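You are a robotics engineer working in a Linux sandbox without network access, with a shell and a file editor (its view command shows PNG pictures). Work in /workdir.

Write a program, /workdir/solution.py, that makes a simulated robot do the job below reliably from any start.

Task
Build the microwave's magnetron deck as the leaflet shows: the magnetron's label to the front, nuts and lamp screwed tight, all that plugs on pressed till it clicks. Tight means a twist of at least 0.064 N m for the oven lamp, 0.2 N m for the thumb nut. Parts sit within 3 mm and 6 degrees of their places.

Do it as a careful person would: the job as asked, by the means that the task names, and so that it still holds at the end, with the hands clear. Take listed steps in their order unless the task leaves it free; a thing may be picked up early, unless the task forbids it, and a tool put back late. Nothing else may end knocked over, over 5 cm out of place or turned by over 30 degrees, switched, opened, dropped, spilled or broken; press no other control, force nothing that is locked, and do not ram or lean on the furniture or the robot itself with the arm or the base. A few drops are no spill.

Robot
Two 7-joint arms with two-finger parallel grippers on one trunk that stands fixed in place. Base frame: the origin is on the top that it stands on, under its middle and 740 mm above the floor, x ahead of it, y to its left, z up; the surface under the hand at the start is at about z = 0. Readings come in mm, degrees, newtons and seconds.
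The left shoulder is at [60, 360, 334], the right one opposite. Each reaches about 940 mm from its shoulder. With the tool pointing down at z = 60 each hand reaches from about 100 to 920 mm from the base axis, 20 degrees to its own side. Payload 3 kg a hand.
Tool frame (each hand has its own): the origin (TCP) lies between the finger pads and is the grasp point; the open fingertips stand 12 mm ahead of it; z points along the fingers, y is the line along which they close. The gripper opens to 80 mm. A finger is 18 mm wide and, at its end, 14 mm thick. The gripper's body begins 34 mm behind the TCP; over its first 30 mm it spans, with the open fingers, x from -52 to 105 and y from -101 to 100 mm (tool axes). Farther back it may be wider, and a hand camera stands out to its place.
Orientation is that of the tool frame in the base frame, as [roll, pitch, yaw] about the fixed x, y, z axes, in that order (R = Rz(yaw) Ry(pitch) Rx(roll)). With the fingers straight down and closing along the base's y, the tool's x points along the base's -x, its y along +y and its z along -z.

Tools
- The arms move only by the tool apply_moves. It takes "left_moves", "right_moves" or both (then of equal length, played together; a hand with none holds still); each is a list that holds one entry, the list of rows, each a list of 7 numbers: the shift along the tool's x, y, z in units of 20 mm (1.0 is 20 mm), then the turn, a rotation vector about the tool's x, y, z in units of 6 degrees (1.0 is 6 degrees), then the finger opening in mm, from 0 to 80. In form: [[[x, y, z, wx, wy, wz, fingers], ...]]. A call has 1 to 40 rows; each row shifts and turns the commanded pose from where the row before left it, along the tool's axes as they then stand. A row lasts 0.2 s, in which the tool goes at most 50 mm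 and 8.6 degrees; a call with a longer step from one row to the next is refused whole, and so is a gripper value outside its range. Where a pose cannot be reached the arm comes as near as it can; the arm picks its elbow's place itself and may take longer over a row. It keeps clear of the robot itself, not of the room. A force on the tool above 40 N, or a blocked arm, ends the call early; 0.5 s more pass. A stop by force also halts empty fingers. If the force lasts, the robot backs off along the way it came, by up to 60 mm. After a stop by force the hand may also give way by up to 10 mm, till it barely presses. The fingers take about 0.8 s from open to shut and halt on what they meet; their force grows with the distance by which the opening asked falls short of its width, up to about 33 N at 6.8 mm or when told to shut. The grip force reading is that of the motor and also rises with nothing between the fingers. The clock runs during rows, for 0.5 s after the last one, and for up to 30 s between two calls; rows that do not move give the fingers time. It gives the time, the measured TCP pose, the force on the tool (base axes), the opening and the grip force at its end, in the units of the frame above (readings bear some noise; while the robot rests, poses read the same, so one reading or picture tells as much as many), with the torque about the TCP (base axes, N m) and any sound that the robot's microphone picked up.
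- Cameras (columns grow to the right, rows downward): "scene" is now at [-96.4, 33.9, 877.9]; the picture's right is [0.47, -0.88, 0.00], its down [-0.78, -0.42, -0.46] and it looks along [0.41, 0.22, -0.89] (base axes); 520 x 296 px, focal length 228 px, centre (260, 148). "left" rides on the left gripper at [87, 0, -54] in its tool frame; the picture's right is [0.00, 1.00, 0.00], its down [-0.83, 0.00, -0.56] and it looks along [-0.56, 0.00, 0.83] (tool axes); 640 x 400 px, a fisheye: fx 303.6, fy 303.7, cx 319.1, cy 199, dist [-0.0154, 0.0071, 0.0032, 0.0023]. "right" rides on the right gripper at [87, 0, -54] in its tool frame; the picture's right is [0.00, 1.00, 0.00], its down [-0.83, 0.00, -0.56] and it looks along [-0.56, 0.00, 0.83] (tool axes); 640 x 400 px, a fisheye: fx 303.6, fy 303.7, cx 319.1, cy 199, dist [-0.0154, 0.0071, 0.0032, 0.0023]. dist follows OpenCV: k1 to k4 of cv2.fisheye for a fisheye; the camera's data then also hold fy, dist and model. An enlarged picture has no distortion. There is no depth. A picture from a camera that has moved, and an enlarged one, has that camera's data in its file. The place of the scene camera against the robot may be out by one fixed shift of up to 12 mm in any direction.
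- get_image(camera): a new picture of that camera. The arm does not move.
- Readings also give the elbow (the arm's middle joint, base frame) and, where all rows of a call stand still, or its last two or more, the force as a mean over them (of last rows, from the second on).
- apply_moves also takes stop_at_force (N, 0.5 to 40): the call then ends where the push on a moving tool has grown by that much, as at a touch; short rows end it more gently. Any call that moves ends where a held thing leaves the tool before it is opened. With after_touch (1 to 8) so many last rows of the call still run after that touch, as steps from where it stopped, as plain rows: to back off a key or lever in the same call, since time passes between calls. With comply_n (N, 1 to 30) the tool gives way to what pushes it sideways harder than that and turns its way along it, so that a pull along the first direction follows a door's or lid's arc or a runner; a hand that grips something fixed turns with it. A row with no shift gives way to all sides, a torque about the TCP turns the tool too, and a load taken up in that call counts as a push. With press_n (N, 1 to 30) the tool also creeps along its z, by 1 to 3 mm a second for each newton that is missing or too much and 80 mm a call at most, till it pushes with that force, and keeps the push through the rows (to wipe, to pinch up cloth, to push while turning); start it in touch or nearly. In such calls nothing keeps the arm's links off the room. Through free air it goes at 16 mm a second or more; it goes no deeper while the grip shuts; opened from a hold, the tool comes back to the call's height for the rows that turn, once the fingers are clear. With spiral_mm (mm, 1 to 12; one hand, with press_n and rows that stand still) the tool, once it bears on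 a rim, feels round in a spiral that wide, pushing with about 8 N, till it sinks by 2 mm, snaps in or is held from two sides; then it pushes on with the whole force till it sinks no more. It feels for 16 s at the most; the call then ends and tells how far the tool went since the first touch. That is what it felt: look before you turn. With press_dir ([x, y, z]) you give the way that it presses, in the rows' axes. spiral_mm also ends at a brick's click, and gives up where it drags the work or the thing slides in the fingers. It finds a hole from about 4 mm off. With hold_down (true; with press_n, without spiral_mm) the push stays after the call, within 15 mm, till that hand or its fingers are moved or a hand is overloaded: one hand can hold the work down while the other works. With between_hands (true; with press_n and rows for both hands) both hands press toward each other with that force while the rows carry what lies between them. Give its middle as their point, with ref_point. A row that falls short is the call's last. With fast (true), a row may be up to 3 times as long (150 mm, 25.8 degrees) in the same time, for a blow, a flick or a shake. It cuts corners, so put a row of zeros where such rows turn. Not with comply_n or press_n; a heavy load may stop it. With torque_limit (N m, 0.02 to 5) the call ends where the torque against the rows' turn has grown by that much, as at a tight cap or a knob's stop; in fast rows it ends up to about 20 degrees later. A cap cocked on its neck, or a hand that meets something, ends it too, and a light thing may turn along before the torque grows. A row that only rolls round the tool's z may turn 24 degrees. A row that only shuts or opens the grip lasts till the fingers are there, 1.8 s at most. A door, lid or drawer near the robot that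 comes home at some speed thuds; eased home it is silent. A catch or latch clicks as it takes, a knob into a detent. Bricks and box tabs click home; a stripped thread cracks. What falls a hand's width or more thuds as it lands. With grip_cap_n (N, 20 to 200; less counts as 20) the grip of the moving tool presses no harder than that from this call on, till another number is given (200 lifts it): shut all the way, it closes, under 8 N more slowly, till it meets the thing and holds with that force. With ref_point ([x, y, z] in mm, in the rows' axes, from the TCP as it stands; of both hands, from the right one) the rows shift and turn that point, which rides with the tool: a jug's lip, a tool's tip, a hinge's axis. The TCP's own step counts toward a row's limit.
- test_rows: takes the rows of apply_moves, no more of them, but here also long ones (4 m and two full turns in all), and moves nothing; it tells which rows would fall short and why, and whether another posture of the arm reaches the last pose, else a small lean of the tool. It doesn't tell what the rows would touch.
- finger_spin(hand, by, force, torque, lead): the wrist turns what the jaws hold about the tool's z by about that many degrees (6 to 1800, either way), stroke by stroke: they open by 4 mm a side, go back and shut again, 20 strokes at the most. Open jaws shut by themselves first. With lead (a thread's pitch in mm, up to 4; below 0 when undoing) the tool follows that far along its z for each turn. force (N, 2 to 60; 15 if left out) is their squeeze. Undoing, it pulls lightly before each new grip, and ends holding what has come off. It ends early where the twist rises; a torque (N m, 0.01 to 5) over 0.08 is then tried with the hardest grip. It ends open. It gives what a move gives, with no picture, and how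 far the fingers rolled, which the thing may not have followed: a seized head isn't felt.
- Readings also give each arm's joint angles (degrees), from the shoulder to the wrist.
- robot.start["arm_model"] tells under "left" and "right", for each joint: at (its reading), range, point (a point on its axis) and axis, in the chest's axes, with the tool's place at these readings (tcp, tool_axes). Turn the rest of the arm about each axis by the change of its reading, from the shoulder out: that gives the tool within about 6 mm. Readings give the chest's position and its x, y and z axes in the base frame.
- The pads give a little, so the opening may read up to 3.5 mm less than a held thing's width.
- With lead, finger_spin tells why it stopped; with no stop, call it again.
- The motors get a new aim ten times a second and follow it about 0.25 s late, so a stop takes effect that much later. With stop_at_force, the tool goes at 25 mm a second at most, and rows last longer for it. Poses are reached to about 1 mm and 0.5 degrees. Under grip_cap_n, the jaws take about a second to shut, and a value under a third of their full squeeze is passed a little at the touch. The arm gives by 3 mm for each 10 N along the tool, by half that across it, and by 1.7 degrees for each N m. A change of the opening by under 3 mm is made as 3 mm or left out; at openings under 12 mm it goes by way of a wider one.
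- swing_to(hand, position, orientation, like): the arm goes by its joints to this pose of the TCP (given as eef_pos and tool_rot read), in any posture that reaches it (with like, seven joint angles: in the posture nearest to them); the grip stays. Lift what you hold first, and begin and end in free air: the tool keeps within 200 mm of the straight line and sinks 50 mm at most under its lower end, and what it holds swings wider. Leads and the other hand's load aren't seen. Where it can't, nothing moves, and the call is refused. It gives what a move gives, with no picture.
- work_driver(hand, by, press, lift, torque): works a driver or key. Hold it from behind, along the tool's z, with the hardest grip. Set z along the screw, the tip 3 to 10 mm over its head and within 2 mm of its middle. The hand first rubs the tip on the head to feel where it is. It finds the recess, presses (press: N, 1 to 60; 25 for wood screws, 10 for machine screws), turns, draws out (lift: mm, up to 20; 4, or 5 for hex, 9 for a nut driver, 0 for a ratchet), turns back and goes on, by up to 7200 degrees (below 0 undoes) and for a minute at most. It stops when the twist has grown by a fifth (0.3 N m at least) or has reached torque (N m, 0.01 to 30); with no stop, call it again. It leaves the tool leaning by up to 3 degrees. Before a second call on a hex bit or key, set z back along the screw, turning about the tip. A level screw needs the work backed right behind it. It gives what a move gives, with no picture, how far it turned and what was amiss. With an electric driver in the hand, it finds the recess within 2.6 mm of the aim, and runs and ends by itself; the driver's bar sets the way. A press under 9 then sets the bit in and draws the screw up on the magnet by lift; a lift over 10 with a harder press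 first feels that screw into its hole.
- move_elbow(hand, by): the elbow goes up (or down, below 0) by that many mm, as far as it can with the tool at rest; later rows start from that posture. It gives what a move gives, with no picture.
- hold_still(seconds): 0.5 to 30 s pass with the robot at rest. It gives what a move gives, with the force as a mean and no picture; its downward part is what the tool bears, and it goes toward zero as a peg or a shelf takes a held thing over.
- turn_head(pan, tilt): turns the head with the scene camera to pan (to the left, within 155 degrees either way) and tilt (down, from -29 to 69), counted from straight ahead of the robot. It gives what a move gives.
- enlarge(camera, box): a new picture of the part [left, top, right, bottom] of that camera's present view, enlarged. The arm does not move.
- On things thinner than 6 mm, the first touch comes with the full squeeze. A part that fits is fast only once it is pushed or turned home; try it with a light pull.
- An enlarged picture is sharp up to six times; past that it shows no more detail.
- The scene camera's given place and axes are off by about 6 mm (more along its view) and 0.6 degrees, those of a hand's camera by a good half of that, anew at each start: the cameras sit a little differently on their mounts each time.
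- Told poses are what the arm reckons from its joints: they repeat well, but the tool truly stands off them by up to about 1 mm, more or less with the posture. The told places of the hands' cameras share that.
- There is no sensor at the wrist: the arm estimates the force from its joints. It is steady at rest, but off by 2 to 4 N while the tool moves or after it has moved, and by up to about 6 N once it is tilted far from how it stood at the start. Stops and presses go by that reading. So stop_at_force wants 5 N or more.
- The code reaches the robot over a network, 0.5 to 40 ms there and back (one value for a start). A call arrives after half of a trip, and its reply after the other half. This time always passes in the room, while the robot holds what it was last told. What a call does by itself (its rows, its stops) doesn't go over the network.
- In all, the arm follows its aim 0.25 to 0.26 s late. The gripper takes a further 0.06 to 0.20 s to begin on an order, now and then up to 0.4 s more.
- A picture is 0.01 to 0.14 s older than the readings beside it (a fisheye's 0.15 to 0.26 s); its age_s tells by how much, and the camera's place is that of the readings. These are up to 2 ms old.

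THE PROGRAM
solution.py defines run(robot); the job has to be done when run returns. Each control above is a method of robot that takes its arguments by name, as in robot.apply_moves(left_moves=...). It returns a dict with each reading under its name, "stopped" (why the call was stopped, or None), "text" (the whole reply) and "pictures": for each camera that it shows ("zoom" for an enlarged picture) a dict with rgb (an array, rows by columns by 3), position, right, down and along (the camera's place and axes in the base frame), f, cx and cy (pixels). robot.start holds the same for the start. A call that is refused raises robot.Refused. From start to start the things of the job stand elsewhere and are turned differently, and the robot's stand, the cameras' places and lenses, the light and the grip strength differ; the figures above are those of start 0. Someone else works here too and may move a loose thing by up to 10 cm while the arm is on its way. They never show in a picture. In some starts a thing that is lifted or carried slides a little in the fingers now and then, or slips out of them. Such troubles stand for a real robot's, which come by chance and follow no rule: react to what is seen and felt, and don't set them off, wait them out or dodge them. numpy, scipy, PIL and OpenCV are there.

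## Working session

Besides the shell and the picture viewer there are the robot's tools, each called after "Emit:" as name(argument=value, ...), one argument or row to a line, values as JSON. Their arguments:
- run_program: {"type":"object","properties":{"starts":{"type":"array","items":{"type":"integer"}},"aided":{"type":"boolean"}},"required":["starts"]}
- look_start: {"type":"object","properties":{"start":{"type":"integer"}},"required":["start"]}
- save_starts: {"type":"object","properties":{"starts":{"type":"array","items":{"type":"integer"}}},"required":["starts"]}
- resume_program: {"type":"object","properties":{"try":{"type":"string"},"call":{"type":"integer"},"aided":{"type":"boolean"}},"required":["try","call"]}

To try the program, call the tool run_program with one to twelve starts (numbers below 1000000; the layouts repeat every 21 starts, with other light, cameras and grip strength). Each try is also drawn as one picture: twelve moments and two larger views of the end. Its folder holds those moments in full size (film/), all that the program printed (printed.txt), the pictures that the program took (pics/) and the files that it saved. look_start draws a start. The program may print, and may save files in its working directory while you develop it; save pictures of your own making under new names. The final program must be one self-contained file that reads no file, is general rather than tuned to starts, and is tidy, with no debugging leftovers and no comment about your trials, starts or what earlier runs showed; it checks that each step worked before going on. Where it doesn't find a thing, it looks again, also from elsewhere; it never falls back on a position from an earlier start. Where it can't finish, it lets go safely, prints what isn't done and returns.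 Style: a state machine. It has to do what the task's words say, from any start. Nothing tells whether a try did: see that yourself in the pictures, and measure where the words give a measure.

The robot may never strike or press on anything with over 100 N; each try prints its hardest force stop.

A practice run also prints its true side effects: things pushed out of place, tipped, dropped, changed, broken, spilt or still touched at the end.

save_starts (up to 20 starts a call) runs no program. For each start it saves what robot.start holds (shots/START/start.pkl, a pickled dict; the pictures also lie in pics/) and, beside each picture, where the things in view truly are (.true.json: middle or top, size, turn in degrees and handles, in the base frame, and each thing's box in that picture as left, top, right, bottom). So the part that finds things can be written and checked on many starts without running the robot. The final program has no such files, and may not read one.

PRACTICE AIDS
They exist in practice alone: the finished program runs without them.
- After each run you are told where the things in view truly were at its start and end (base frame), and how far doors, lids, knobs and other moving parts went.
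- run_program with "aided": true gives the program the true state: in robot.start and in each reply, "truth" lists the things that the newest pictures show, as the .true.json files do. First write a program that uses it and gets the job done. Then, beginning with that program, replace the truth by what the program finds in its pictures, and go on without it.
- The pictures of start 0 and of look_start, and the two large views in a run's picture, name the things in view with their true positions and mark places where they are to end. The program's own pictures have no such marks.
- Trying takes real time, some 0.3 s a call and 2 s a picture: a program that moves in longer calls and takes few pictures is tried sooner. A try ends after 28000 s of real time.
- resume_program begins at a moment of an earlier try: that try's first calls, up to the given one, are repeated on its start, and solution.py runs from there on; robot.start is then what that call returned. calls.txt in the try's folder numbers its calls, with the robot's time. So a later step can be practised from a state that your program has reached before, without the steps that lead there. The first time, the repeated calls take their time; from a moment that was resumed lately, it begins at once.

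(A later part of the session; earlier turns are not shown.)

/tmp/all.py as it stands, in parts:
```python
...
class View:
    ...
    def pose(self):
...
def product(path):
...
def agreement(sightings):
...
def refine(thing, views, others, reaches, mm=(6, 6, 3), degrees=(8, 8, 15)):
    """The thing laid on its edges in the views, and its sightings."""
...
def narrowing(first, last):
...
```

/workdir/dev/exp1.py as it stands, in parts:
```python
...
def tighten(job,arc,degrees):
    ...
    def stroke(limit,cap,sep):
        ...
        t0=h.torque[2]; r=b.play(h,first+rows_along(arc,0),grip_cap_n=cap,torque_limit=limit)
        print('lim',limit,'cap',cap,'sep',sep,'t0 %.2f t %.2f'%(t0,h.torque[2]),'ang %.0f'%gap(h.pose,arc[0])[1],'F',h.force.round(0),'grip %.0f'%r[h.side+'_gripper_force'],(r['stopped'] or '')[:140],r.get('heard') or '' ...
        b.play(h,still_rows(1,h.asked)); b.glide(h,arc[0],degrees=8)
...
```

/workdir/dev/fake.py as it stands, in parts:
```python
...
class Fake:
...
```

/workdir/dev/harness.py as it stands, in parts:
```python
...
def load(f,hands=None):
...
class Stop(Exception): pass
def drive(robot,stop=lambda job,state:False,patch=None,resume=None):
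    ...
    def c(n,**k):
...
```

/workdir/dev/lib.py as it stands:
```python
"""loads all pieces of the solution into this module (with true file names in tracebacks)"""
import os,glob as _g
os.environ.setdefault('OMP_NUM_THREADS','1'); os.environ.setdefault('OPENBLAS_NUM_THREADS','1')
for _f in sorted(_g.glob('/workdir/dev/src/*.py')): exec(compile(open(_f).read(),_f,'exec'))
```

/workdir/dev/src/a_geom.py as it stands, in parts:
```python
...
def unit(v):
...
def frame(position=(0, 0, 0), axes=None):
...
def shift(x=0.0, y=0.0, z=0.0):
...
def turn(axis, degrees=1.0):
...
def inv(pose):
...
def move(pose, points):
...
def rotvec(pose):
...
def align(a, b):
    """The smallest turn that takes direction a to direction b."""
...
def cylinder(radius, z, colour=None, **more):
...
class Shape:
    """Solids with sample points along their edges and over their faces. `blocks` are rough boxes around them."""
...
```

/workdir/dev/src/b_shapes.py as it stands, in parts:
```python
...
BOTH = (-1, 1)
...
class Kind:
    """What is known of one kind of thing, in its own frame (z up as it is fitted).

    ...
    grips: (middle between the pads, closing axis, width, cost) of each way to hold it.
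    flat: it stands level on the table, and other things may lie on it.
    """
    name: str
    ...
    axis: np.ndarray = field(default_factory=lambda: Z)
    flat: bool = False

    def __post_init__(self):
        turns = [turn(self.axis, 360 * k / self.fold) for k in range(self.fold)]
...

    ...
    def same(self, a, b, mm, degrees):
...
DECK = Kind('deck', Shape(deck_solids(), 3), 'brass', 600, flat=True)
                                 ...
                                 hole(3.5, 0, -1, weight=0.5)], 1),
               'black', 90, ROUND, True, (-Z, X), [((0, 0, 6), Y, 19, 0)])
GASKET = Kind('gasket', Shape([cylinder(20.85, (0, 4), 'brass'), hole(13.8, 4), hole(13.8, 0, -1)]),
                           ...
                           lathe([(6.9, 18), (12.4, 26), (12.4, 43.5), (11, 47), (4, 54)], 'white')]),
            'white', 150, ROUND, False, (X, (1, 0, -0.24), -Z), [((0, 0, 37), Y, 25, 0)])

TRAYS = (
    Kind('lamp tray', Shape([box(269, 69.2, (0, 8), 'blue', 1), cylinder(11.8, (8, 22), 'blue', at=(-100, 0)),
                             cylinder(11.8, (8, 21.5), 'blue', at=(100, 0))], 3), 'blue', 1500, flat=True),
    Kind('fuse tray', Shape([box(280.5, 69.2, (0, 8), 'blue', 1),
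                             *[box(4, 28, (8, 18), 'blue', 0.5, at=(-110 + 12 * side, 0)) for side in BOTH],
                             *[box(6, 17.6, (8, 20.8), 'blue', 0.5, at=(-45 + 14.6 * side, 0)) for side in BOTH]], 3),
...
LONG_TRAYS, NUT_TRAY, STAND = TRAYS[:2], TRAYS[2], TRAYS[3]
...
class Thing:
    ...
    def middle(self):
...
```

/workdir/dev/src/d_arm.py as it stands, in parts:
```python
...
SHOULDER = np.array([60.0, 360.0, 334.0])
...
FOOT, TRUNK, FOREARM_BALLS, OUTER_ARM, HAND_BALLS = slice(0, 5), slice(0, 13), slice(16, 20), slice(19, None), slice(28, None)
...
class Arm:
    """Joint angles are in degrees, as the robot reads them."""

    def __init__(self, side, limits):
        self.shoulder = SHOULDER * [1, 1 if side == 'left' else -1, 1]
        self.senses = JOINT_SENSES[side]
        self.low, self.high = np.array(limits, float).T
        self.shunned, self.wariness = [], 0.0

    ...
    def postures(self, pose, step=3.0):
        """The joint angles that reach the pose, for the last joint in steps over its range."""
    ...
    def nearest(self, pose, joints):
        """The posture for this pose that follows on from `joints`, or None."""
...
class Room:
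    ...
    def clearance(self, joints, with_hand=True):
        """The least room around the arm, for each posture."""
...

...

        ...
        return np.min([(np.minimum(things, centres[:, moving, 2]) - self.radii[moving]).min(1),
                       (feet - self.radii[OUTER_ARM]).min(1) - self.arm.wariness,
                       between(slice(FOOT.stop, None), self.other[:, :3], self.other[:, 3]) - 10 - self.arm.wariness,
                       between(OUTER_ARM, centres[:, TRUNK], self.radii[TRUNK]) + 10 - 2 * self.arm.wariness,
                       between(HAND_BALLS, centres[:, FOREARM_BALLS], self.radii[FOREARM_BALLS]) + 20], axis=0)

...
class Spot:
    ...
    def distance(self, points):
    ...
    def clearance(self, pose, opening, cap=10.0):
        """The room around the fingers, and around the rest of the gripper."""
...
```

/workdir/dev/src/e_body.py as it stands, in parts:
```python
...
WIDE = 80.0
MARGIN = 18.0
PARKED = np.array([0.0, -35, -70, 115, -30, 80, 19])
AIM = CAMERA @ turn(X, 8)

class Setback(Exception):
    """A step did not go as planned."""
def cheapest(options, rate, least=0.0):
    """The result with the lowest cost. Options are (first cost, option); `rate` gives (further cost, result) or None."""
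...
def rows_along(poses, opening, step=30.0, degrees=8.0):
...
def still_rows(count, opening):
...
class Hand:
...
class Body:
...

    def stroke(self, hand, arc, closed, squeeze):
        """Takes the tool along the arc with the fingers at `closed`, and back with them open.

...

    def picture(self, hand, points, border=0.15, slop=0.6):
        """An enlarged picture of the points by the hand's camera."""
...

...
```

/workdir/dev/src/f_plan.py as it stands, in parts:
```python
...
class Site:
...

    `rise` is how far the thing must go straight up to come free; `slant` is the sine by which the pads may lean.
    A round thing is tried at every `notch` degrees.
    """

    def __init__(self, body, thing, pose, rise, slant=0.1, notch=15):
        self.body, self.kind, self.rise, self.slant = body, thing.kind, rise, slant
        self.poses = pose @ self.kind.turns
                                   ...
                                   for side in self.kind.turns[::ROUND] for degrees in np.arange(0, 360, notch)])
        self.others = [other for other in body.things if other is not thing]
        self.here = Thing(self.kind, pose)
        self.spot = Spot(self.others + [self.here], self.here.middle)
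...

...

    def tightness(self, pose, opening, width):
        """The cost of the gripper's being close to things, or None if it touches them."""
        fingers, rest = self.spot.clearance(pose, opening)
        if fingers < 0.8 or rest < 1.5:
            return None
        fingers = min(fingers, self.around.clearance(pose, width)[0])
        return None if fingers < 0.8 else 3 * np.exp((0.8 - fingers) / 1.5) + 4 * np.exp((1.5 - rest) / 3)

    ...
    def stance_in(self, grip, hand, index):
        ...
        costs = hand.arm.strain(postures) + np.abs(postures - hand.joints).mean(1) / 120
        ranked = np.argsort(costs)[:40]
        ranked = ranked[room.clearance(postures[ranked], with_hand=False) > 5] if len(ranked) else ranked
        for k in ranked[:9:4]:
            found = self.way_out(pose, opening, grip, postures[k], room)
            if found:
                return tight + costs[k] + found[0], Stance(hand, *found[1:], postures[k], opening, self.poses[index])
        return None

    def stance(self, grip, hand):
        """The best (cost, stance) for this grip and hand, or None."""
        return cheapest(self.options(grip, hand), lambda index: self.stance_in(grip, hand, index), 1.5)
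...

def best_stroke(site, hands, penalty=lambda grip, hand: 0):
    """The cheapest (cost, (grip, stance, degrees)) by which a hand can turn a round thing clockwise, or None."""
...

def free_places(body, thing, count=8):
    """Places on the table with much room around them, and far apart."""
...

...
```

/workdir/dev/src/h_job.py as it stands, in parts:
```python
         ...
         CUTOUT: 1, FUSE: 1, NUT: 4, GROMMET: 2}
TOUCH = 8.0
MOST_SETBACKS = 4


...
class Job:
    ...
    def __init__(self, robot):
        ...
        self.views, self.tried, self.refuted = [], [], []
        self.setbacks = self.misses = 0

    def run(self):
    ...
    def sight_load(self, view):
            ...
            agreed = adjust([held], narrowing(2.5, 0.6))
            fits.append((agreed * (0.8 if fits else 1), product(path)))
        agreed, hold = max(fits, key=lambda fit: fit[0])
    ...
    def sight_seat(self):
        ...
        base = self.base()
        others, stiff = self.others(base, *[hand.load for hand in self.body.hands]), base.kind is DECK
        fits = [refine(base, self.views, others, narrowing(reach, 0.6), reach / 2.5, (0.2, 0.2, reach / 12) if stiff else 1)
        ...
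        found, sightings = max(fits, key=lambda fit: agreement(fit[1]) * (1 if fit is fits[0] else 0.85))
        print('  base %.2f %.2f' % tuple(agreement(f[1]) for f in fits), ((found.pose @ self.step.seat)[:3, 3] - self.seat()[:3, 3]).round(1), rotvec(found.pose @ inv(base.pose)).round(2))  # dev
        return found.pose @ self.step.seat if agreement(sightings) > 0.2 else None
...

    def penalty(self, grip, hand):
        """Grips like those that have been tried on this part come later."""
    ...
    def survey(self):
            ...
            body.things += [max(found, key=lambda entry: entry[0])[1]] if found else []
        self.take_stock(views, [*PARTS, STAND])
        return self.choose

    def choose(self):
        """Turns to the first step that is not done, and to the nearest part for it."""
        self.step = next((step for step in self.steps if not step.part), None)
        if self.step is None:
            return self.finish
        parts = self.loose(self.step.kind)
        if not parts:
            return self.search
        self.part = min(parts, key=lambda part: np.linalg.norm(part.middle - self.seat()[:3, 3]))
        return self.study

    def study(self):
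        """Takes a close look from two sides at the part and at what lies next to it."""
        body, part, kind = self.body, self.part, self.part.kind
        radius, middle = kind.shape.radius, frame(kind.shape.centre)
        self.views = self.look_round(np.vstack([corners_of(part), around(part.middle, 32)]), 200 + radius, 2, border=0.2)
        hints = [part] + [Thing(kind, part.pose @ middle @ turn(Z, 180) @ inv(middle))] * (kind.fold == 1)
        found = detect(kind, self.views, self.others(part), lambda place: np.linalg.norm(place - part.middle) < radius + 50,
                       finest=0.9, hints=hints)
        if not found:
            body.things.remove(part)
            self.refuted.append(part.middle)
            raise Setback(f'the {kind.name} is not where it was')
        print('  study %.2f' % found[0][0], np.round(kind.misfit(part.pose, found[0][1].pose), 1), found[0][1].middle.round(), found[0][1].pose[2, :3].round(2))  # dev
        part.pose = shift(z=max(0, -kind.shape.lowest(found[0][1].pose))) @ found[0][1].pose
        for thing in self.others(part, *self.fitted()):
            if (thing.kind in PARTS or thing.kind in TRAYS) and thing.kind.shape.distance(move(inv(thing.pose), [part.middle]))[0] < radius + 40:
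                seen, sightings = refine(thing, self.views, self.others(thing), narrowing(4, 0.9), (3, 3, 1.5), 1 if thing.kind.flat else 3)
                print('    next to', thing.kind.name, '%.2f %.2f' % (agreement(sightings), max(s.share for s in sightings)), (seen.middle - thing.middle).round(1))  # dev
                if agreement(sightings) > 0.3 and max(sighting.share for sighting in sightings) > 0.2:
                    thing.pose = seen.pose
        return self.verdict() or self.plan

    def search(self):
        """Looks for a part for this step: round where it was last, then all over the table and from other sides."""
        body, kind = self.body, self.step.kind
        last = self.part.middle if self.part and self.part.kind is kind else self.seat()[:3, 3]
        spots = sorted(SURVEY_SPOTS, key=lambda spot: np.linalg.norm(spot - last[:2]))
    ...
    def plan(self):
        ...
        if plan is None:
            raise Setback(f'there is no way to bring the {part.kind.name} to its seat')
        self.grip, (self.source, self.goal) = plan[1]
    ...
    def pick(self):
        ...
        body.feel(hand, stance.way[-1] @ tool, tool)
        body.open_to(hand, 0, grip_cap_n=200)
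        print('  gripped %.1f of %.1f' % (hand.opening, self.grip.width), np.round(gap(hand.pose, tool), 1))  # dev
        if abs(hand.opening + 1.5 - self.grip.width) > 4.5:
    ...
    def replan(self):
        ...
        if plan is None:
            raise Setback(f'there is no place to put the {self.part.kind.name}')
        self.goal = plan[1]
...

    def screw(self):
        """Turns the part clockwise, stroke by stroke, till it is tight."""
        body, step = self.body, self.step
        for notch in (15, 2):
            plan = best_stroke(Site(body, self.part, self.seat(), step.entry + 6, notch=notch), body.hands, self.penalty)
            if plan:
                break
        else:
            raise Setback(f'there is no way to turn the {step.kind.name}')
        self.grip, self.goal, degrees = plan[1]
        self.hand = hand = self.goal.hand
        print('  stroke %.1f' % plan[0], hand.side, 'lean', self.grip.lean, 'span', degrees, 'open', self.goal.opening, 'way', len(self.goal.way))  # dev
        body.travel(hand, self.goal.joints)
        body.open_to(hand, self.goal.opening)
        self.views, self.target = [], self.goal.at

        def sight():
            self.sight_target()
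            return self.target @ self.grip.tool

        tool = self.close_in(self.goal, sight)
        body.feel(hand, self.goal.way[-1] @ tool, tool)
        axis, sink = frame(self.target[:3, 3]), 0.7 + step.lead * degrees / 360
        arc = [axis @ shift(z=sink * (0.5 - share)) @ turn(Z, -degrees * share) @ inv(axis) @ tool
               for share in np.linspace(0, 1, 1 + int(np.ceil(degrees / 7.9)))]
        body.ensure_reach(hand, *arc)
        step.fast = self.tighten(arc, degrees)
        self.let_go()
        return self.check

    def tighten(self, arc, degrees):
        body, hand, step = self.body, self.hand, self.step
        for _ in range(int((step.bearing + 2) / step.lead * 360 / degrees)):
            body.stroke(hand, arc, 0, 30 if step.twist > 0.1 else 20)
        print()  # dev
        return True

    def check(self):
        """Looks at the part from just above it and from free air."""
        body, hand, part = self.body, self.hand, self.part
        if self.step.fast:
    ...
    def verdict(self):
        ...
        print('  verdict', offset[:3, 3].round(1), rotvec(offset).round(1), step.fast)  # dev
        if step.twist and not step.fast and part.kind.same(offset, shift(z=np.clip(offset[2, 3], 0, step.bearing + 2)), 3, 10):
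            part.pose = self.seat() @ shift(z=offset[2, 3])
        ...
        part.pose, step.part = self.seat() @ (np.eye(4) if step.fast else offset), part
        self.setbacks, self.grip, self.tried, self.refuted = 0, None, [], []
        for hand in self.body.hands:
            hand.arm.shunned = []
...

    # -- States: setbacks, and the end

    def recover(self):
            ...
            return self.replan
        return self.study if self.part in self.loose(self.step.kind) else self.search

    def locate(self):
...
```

```bash
cd /workdir/dev; cp -r src src_v3; python - <<'EOF'
import re
def sub(f,a,b,n=1):
    s=open('src/'+f).read(); assert s.count(a)>=1,(f,a[:50]); open('src/'+f,'w').write(s.replace(a,b) if n==0 else s.replace(a,b,n))
def cut(f,a,b,new=''):
    s=open('src/'+f).read(); i=s.index(a); j=s.index(b,i); open('src/'+f,'w').write(s[:i]+new+s[j:])
# arm: daring instead of wariness
sub('d_arm.py','self.shunned, self.wariness = [], 0.0','self.shunned, self.leeway = [], 0.0')
sub('d_arm.py','"""Joint angles are in degrees, as the robot reads them."""','''"""Joint angles are in degrees, as the robot reads them.

    `shunned` holds postures that did not work out; `leeway` is how much nearer to the robot itself the arm may be planned.
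    """''')
sub('d_arm.py',"(feet - self.radii[OUTER_ARM]).min(1) - self.arm.wariness","(feet - self.radii[OUTER_ARM]).min(1) + self.arm.leeway")
sub('d_arm.py'," - 10 - self.arm.wariness"," - 10")
sub('d_arm.py',"+ 10 - 2 * self.arm.wariness","+ 10 + self.arm.leeway")
# shapes
sub('b_shapes.py',"\nTRAYS = (","STUD = Kind('stud', Shape([cylinder(4.5, (0, 15))]), grips=[((0, 0, 9), Y, 9, 0)])\n\nTRAYS = (")
sub('b_shapes.py',"    flat: it stands level on the table, and other things may lie on it.\n","    flat: it stands level on the table, and other things may lie on it.  squeeze: the hardest grip for it, in N.\n")
sub('b_shapes.py',"    flat: bool = False\n","    flat: bool = False\n    squeeze: float = 200\n")
sub('b_shapes.py',"[((0, 0, 6), Y, 19, 0)])","[((0, 0, 6), Y, 19, 0)], squeeze=20)")
sub('b_shapes.py',"[((0, 0, 37), Y, 25, 0)])","[((0, 0, 37), Y, 25, 0)], squeeze=20)")
# body
cut('e_body.py','    def stroke(self','    def picture(self','''    def roll(self, hand, tool, reach, laps):
        """Spins what stands between the barely open fingers clockwise: each pad in turn wipes along it."""
        side = unit(tool[:3, 1] * [1, 1, 0])
        lap = [frame(np.cross(side, Z) * reach * a + side * BITE * b) @ tool for a, b in ((-1, -1), (1, -1), (1, 1), (-1, 1))]
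        if self.glide(hand, *lap * laps, tool, step=6.5)['stopped']:
            raise Setback('the hand met something as it rolled the part')

    def twist(self, hand, arc, squeeze, **options):
        """Grips, turns along the arc and lets go. Returns whether the torque ended the stroke."""
        opening = hand.asked
        self.play(hand, rows_along([hand.pose, arc[0]], opening) + still_rows(2, 0), grip_cap_n=squeeze)
        stopped = self.play(hand, rows_along(arc, 0), **options)['stopped']
        self.open_to(hand, opening)
        if stopped and 'torque' not in stopped:
            raise Setback('the hand met something as it turned')
        return bool(stopped)

''')
sub('e_body.py',"MARGIN = 18.0\n","MARGIN = 18.0\nBITE = 2.9\n")
# plan
cut('f_plan.py','def best_stroke(','def free_places(','''def best_pull(deck, home, seats, things):
    """The shift of the deck that leaves the hands most room at these seats; it stays close to `home` and off the things."""
    wires = np.vstack([move(thing.pose, thing.kind.shape.wires) for thing in things])

    def rate(pull):
        if pull.any() and min(DECK.shape.distance(move(inv(deck.pose), wires - pull * share), 3).min() for share in (0.5, 1)) < 1.5:
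            return None
        return 0, pull

    def cost(pull):
        x, y, _ = (move(deck.pose, seats) + pull - SHOULDER).T
        room = np.hypot(x, y) - np.clip(y + 30, 0, [np.inf, 0]) / 2
        return np.exp((175 - room) / 20).sum() + 0.15 * pull.any() + np.linalg.norm(pull) / 500

    pulls = [turn(Z, degrees)[:3, 0] * length for degrees in range(-90, 16, 5) for length in range(0, 43, 3)]
    return cheapest([(cost(pull), pull) for pull in pulls
                     if not pull.any() or np.linalg.norm(deck.middle + pull - home) < 43], rate)[1]


''')
sub('f_plan.py','''    A round thing is tried at every `notch` degrees.
    """

    def __init__(self, body, thing, pose, rise, slant=0.1, notch=15):
        self.body, self.kind, self.rise, self.slant = body, thing.kind, rise, slant''','''    A round thing is tried at every `notch` degrees. `sway` is the mm across the closing line, and the degrees about
    the thing's upright, for which the hand needs room either way. `gone` is a thing that will not be in the way.
    """

    def __init__(self, body, thing, pose, rise, slant=0.1, notch=15, sway=None, gone=None):
        self.body, self.kind, self.rise, self.slant, self.sway = body, thing.kind, rise, slant, sway''')
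sub('f_plan.py',"if other is not thing]\n        self.here","if other not in (thing, gone)]\n        self.here")
sub('f_plan.py','''    def tightness(self, pose, opening, width):
        """The cost of the gripper's being close to things, or None if it touches them."""
        fingers, rest = self.spot.clearance(pose, opening)
        if fingers < 0.8 or rest < 1.5:
            return None
''','''    def swayed(self, pose):
        """The tool's poses at the ends of its sway."""
        if self.sway is None:
            return []
        across, axis = unit(np.cross(pose[:3, 1], Z)) * self.sway[0], frame(self.here.middle)
        return [motion @ pose for side in BOTH
                for motion in (frame(across * side), axis @ turn(Z, self.sway[1] * side) @ inv(axis))]

    def tightness(self, pose, opening, width):
        """The cost of the gripper's being close to things, or None if it touches them."""
        fingers = rest = np.inf
        for each in [pose, *self.swayed(pose)]:
            fingers, rest = np.minimum((fingers, rest), self.spot.clearance(each, opening))
            if fingers < 0.8 or rest < 1.5:
                return None
''')
cut('f_plan.py','        ranked = np.argsort(costs)[:40]','            if found:\n                return tight','''        ranked = np.argsort(costs)[:40]
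        if not len(ranked):
            return None
        spare = room.clearance(postures[ranked], with_hand=False) - 5 - (self.sway[0] if self.sway else 0)
        costs[ranked] += (1 + len(hand.arm.shunned)) * 2 * np.exp(-np.maximum(spare, 0) / 6)
        for k in sorted(ranked[spare > 0], key=costs.__getitem__)[:9:4]:
            ends = [hand.arm.nearest(end, postures[k]) for end in self.swayed(pose)]
            found = (all(end is not None and np.abs(end - postures[k]).max() < 20 for end in ends)
                     and self.way_out(pose, opening, grip, postures[k], room))
''')
# job
f='h_job.py'
sub(f,"TOUCH = 8.0\n","TOUCH = 8.0\nSWAYS = ((4.0, 6.0), (3.0, 4.0), (2.0, 2.5))\n")
sub(f,"        self.setbacks = self.misses = 0\n","        self.home = self.sway = None\n        self.setbacks = self.misses = self.rounds = 0\n")
sub(f,'''        self.take_stock(views, [*PARTS, STAND])
        return self.choose
''','''        self.take_stock(views, [*PARTS, STAND])
        self.home, self.step = deck.middle, self.steps[0]
        return self.make_room

    def make_room(self):
        """Pulls the deck a little way off by one of its studs, if the front nut or the lamp is close to the arm's foot."""
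        body, deck = self.body, self.body.known(DECK)[0]
        things = [thing for thing in body.things if thing.kind in PARTS or thing.kind in TRAYS]
        pull = best_pull(deck, self.home, [(-110, -75, 0), (-190, -50, 0)], things)
        print('  pull', pull.round(), deck.middle.round())  # dev
        if not pull.any() or self.setbacks > 2:
            return self.settle
        stud = Thing(STUD, frame(move(deck.pose, (-18, 45, 12))) @ align(Y, pull))
        plan = best_grip([Site(body, stud, stud.pose, 20), Site(body, stud, frame(pull) @ stud.pose, 20, gone=deck)],
                         body.hands, self.penalty)
        if plan is None:
            return self.settle
        self.grip, (self.goal, _) = plan[1]
        self.hand = hand = self.goal.hand
        self.astray, tool = True, stud.pose @ self.grip.tool
        body.travel(hand, self.goal.joints)
        body.open_to(hand, self.goal.opening)
        body.feel(hand, *[offset @ tool for offset in self.goal.way[1:]], tool)
        body.ensure_reach(hand, frame(pull * 1.25) @ tool)
        body.open_to(hand, 0, grip_cap_n=200)
        print('  stud', hand.side, self.grip.lean, hand.opening, end='')  # dev
        start = hand.pose[:3, 3]
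        for _ in range(2):
            left = start + pull - hand.pose[:3, 3]
            if body.glide(hand, frame(left) @ hand.pose, step=2)['stopped']:
                break
            print('', (hand.pose[:3, 3] - start).round(1), hand.force.round(), end='')  # dev
        body.glide(hand, frame(-unit(pull) * min(9, np.linalg.norm(hand.force[:2]) / 3)) @ hand.pose, step=2)
        print('', (hand.pose[:3, 3] - start).round(1), hand.force.round())  # dev
        moved = frame((hand.pose[:3, 3] - start) * [1, 1, 0])
        deck.pose, hand.trail = moved @ deck.pose, [moved @ pose for pose in hand.trail]
        self.let_go()
        self.setbacks += 1
        return self.recover

    def settle(self):
        """Forgets the setbacks of the step that is done."""
        self.setbacks, self.rounds, self.grip, self.tried, self.refuted = 0, 0, None, [], []
        for hand in self.body.hands:
            hand.arm.shunned, hand.arm.leeway = [], 0.0
        return self.choose
''')
cut(f,"        self.setbacks, self.grip, self.tried, self.refuted = 0, None, [], []\n","\n    # -- States: setbacks","        return self.settle\n")
sub(f,"        return self.study if self.part in self.loose(self.step.kind) else self.search\n","        if self.part is None:\n            return self.make_room\n        return self.study if self.part in self.loose(self.step.kind) else self.search\n")
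sub(f,"body.open_to(hand, 0, grip_cap_n=200)\n        print('  gripped","body.open_to(hand, 0, grip_cap_n=part.kind.squeeze)\n        print('  gripped")
cut(f,"    def screw(self):","    def check(self):",'''    def screw(self):
        """Puts open fingers round the part that is to be screwed down."""
        body, step = self.body, self.step
        for self.sway, notch in itertools.product(SWAYS, (15, 3)):
            site = Site(body, self.part, self.seat(), step.entry + 6, notch=notch, sway=self.sway)
            plan = best_grip([site], body.hands, self.penalty)
            if plan:
                break
        else:
            raise self.no_way(f'turn the {step.kind.name}')
        self.grip, (self.goal,) = plan[1]
        self.hand = hand = self.goal.hand
        print('  sway %.1f' % plan[0], hand.side, 'lean', self.grip.lean, self.sway, 'open', self.goal.opening, 'way', len(self.goal.way), 'z %.1f' % self.grip.tool[2, 3])  # dev
        body.travel(hand, self.goal.joints)
        body.open_to(hand, self.goal.opening)
        self.views, self.target = [], self.goal.at

        def sight():
            self.sight_target()
            return self.target @ self.grip.tool

        tool = self.close_in(self.goal, sight)
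        body.feel(hand, self.goal.way[-1] @ tool, tool)
        body.ensure_reach(hand, *site.swayed(tool))
        return self.roll

    def roll(self):
        """Runs the part down its thread, and well past the turns that it takes."""
        body, hand, step = self.body, self.hand, self.step
        reach = self.sway[0]
        laps = int(360 * ((max(self.height(), 0) + 0.7) / step.lead + 1.5) / (11 * reach - 7))
        for bout in np.array_split(range(laps), 1 + laps // 30):
            body.open_to(hand, 0, grip_cap_n=20)
            if abs(hand.opening + 1.5 - self.grip.width) > 3:
                raise Setback(f'the fingers missed the {step.kind.name}')
            side, tool = unit(hand.pose[:3, 1] * [1, 1, 0]), self.target @ self.grip.tool
            print('  centre %.1f %.1f' % ((hand.pose - tool)[:3, 3] @ side, hand.opening), end='')  # dev
            self.target = frame(side * ((hand.pose - tool)[:3, 3] @ side)) @ self.target
            body.open_to(hand, self.grip.width + 2.2)
            body.roll(hand, self.target @ self.grip.tool, reach, len(bout))
        self.part.pose = self.target
        return self.tighten

    def tighten(self):
        """Twists the part in short strokes. If most end on the torque it is tight, and gets a few more without a limit."""
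        body, hand, step = self.body, self.hand, self.step
        axis, tool = frame(self.target[:3, 3]), self.target @ self.grip.tool
        arc = [axis @ turn(Z, degrees) @ inv(axis) @ tool for degrees in np.linspace(1, -1, 4) * self.sway[1]]
        body.open_to(hand, min(self.goal.opening, self.grip.width + 7))
        held = sum(body.twist(hand, arc, step.kind.squeeze, torque_limit=0.2) for _ in range(6))
        print('  held', held)  # dev
        self.rounds += 1
        if held < 4 and self.rounds < 3:
            return self.roll
        for _ in range(4):
            body.twist(hand, arc, step.kind.squeeze)
        step.fast = True
        body.glide(hand, tool)
        self.let_go()
        return self.check

''')
sub(f,'''    def penalty(self''','''    def no_way(self, aim):
        """The setback for a plan that was not found; the next may go nearer to the robot itself."""
        for hand in self.body.hands:
            hand.arm.leeway = min(hand.arm.leeway + 5, 15)
        return Setback(f'there is no way to {aim}')

    def penalty(self''')
sub(f,"raise Setback(f'there is no way to bring the {part.kind.name} to its seat')","raise self.no_way(f'bring the {part.kind.name} to its seat')")
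sub(f,"raise Setback(f'there is no place to put the {self.part.kind.name}')","raise self.no_way(f'put the {self.part.kind.name} down')")
sub(f,"fits.append((agreed * (0.8 if fits else 1), product(path)))","fits.append((0.85 * agreed - 0.08 if fits else agreed, product(path)))")
cut(f,"        others, stiff = self.others(base","        print('  base %.2f",'''        others, fits = self.others(base, *[hand.load for hand in self.body.hands]), []
        for reach, offset in [(2.5, 0 * X), (7, 0 * X), *[(2.5, 3 * side * axis) for side in BOTH for axis in (X, Y)]]:
            guess = Thing(base.kind, frame(offset) @ base.pose)
            yaw = reach / 12 if base.kind is DECK else 1.5
            fits.append(refine(guess, self.views, others, narrowing(reach, 0.6), (reach / 2, reach / 2, 0.8), (0.2, 0.2, yaw)))
        found, sightings = max(fits, key=lambda fit: agreement(fit[1]) * (1 if fit is fits[0] else 0.9))
''')
sub(f,"print('  base %.2f %.2f' % tuple(agreement(f[1]) for f in fits)","print('  base %.2f %.2f' % (agreement(fits[0][1]), max(agreement(f[1]) for f in fits[1:]))")
cut(f,"        if step.twist and not step.fast and part.kind.same","        return self.settle\n\n    # -- States: setbacks",'''        if step.twist and part.kind.same(offset, shift(z=np.clip(offset[2, 3], -2, step.bearing + 2)), 3, 10):
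            if not step.fast or offset[2, 3] > (1.5 if self.rounds < 4 else 3):
                part.pose, step.fast = self.seat() @ shift(z=offset[2, 3]), False
                return self.screw if self.rounds < 9 else None
        elif step.clicks != step.fast or step.twist or not part.kind.same(offset, np.eye(4), *((3, 8) if step.fast else (2.5, 4.5))):
            return None
        flat = frame(offset[:3, 3] * [1, 1, 0]) @ turn(Z, rotvec(offset)[2])
        part.pose, step.part = self.seat() @ (np.eye(4) if step.fast else flat), part
''')
EOF
grep -n "def distance" -A14 src/a_geom.py | sed -n 16,40p; cat fake.py | head -30
```

```text
--
169:    def distance(self, points, within=np.inf):
170-        """Signed distance of the points from the shape (a lower bound), cut off at `within`."""
171-        result = np.full(len(points), float(within))
172-        for solid in self.solids:
173-            near = ((points - solid.centre) ** 2).sum(1) < (solid.radius + within) ** 2
174-            if near.any():
175-                result[near] = np.minimum(result[near], solid.distance(points[near]))
176-        return result
177-
178-    def lowest(self, pose):
179-        return min(move(pose, solid.points)[:, 2].min() - solid.rounding for solid in self.solids)
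180-
181-    def hides(self, eye, points, slack=0.25, owner=None):
182-        """Which of the points can't be seen from `eye` for this shape."""
183-        hidden = np.zeros(len(points), bool)
"""a robot without physics, to try planners offline"""
import pickle,numpy as np,json
from lib import *
class Fake:
    class Refused(Exception): pass
    def __init__(s,k):
        s.start=pickle.load(open(f'/workdir/shots/{k}/start.pkl','rb')); s.st={k:v for k,v in s.start.items() if k not in('pictures','arm_model')}; s.n=0
        d=json.load(open(f'/workdir/shots/{k}/pics/000_scene.true.json')); s.st['truth']=d['things'] if isinstance(d,dict) else d
    def swing_to(s,hand,position,orientation,like):
        s.st[hand+'_eef_pos']=position; s.st[hand+'_tool_rot']=orientation; s.st[hand+'_joint angles']=like; s.n+=1; return s.st
    def hold_still(s,seconds): return s.st
    def apply_moves(s,**k): return s.st
    def enlarge(s,camera,box):
        T=frame(s.st[camera+'_eef_pos'],Rotation.from_euler('xyz',s.st[camera+'_tool_rot'],degrees=True).as_matrix())@CAMERA
        return dict(s.st,pictures=dict(zoom=dict(rgb=np.zeros((640,640,3),np.uint8),position=T[:3,3],right=T[:3,0],down=T[:3,1],along=T[:3,2],f=600,cx=320,cy=320)))
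```

```bash
cd /workdir/dev; cat > tpull.py <<'EOF'
import sys,glob,time,io,contextlib
from lib import *
from fake import Fake
from harness import load
RUN={**{k:'022' for k in(0,9,16,17,18,10,6,15)},**{k:'021' for k in(1,3,4,5,13)},2:'020',7:'020',8:'023',12:'023'}
for k in map(int,sys.argv[1:]):
    j=Job(Fake(k)); b=j.body; s=load(glob.glob(f'/workdir/runs/{RUN[k]}_start{k}/ck/003_choose*')[0],{h.side:h for h in b.hands}); b.things=s['things']
    deck=b.known(DECK)[0]; t=time.time()
    things=[t for t in b.things if t.kind in PARTS or t.kind in TRAYS]
    pull=best_pull(deck,deck.middle,[(-110,-75,0),(-190,-50,0)],things); out=f'{k} pull {pull[:2].round()}'
    if pull.any():
        stud=Thing(STUD,frame(move(deck.pose,(-18,45,12)))@align(Y,pull))
        p=best_grip([Site(b,stud,stud.pose,20),Site(b,stud,frame(pull)@stud.pose,20,gone=deck)],b.hands)
        out+=' %s'%(p and ('%.0f'%p[0],p[1][1][0].hand.side[0],p[1][0].lean),); deck.pose=frame(pull)@deck.pose
    for i,st in enumerate(j.steps):
        j.step=st; j.part=min(j.loose(st.kind),key=lambda p:np.linalg.norm(p.middle-j.seat()[:3,3]))
        if i in(5,17):
            out+=' | %d r %.0f'%(i,np.hypot(*(j.seat()[:2,3]-SHOULDER[:2])))
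            for lee in(0,5,10,15):
                for h in b.hands: h.arm.leeway=lee
                src=Site(b,j.part,j.part.pose,max(20,st.entry+4),0.55)
                p=next((p for g in j.goal_sites() for p in [best_grip([src,g],b.hands)] if p),None); d=bool(p)
                p=p or next((p for g in j.goal_sites() for p in [best_grip([g],b.hands)] if p),None)
                if p: break
            out+=' put %s'%(p and 'L%d %.0f%s%d%s'%(lee,p[0],p[1][1][0].hand.side[0],p[1][0].lean,'' if d else ' via'))
            for lee in(0,5,10,15):
                for h in b.hands: h.arm.leeway=lee
                p=next(((p,sw) for sw in SWAYS for n in(15,3) for p in [best_grip([Site(b,j.part,j.seat(),st.entry+6,notch=n,sway=sw)],b.hands)] if p),None)
                if p: break
            out+=' turn %s'%(p and 'L%d %.0f%s%d sw%d'%(lee,p[0][0],p[0][1][1][0].hand.side[0],p[0][1][0].lean,p[1][0]))
            for h in b.hands: h.arm.leeway=0
        j.part.pose=j.seat(); st.part=j.part
    print(out,'%.0fs'%(time.time()-t),flush=True)
EOF
export OMP_NUM_THREADS=1 OPENBLAS_NUM_THREADS=1; (timeout 560 python tpull.py 0 9 16 17 18 10 6 15 > /tmp/a.txt 2>&1 &  timeout 560 python tpull.py 3 1 4 5 13 2 7 8 12 > /tmp/b.txt 2>&1; wait); cat /tmp/a.txt /tmp/b.txt
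```

```text
0 pull [ 36. -21.] ('4', 'r', 0) | 5 r 182 put L0 8r0 turn L0 8r0 sw3 | 17 r 215 put L0 14l80 turn L0 5l45 sw4 89s
9 pull [ 27. -32.] ('4', 'r', 0) | 5 r 202 put L0 7r13 turn L0 7r13 sw4 | 17 r 242 put L0 7l24 turn L0 4l39 sw4 31s
16 pull [ 23. -13.] ('4', 'r', 0) | 5 r 202 put L0 6r7 turn L0 7r13 sw4 | 17 r 232 put L0 7l32 turn L0 5l39 sw4 38s
17 pull [ 18. -38.] ('4', 'r', 0) | 5 r 197 put L0 7r13 turn L0 7r13 sw4 | 17 r 228 put L0 9l58 turn L0 5l39 sw4 24s
18 pull [ 30. -30.] ('4', 'r', 0) | 5 r 175 put L0 9r-7 turn L0 9r0 sw3 | 17 r 201 put L0 19l80 turn L0 6l51 sw4 67s
10 pull [42. -4.] ('4', 'r', 0) | 5 r 206 put L0 6r7 turn L0 7r13 sw4 | 17 r 226 put L0 8l32 turn L0 5r7 sw4 46s
6 pull [ 27. -32.] ('4', 'r', 0) | 5 r 226 put L0 7r7 turn L0 5r18 sw4 | 17 r 210 put L0 3r7 via turn L0 7r13 sw4 21s
15 pull [ 21. -36.] ('4', 'r', 0) | 5 r 232 put L0 7r13 turn L0 5r18 sw4 | 17 r 221 put L0 14l80 turn L0 6r24 sw4 38s
3 pull [ 30. -30.] ('4', 'r', 0) | 5 r 203 put L0 7r13 turn L0 7r13 sw4 | 17 r 241 put L0 13l-58 turn L0 4l39 sw4 27s
1 pull [ 0. -0.] | 5 r 262 put L0 9r7 turn L0 4r18 sw4 | 17 r 240 put L0 11l58 turn L0 3r24 sw4 30s
4 pull [ 36. -21.] ('4', 'r', 0) | 5 r 237 put L0 6r7 turn L0 4r18 sw4 | 17 r 228 put L0 8l45 turn L0 6r18 sw4 45s
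5 pull [ 0. -0.] | 5 r 268 put L0 9r39 turn L0 4r18 sw4 | 17 r 236 put L0 6r-13 turn L0 3r24 sw4 29s
13 pull [ 0. -0.] | 5 r 266 put L0 10r32 turn L0 4r18 sw4 | 17 r 238 put L0 5r-13 turn L0 3r24 sw4 32s
2 pull [ 29. -21.] ('4', 'r', 0) | 5 r 270 put L0 8r24 turn L0 4r18 sw4 | 17 r 223 put L0 13l68 turn L0 5r18 sw4 37s
7 pull [ 32. -27.] ('4', 'r', 0) | 5 r 270 put L0 9r39 turn L0 4r18 sw4 | 17 r 241 put L0 5r-18 turn L0 3r18 sw4 30s
8 pull [ 0. -0.] | 5 r 338 put L0 7l18 turn L0 4r18 sw4 | 17 r 289 put L0 3r0 turn L0 3r-13 sw4 19s
12 pull [ 0. -0.] | 5 r 204 put L0 6r7 turn L0 6r7 sw4 | 17 r 204 put L0 8l45 turn L0 7l68 sw4 51s
```

```bash
cd /workdir; df -h . | tail -1; du -sh runs; du -sh runs/023_start8/* | sort -h | tail -5; cat > dev/exp3.py <<'EOF'
from lib import *
def probe(job):
    b,h,step=job.body,job.hand,job.step
    def tru():
        b.picture(h,corners_of(job.part),0.3); ts=[t for t in b.truth or [] if step.kind.name in t['name']]
        if not ts: return None
        t=min(ts,key=lambda t:np.linalg.norm(t['centre']-job.part.middle)); return t['centre'][2],t['yaw']
    def rd():
        ts=[]
        for _ in range(5): b.call('hold_still',seconds=0.5); ts.append(h.torque[2])
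        return np.mean(ts),np.std(ts),h.pose
    axis,tool=frame(job.target[:3,3]),job.target@job.grip.tool; op=h.asked
    print('  PROBE',tru())
    for sense in (1,1,-1,1,1):
        arc=[axis@turn(Z,d*sense)@inv(axis)@tool for d in np.linspace(1,-1,7)*job.sway[1]]
        b.glide(h,arc[0]); b.open_to(h,0,grip_cap_n=step.kind.squeeze); g=b.reply[h.side+'_gripper_force']; a=rd()
        b.play(h,rows_along(arc,0)); c=rd(); b.open_to(h,op); d=rd()
        print('  PROBE %d grip %.0f t %.2f %.2f(%.2f) %.2f turned %.1f spring %.2f'%(sense,g,a[0],c[0],c[1],d[0],rotvec(c[2]@inv(a[2]))[2],rotvec(d[2]@inv(c[2]))[2]),tru())
def patch(job):
    lg=job.let_go
    def let_go():
        if job.step.twist and job.step.fast and job.steps.index(job.step) in(6,7,17): probe(job)
        lg()
    job.let_go=let_go
EOF
cat > solution.py <<'EOF'
import sys,os; sys.path.insert(0,'/workdir/dev')
import harness,exp3
from lib import *
def run(robot):
    harness.drive(robot, patch=exp3.patch)
EOF
sed -i 's/^MOST_SETBACKS = 4/MOST_SETBACKS = 7/' dev/src/h_job.py
```

```text
/dev/vda        252G  7.2G   74G   9% /
5.6G	runs
1.5M	runs/023_start8/film.png
2.6M	runs/023_start8/film
44M	runs/023_start8/pics
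83M	runs/023_start8/ck
111M	runs/023_start8/v
```

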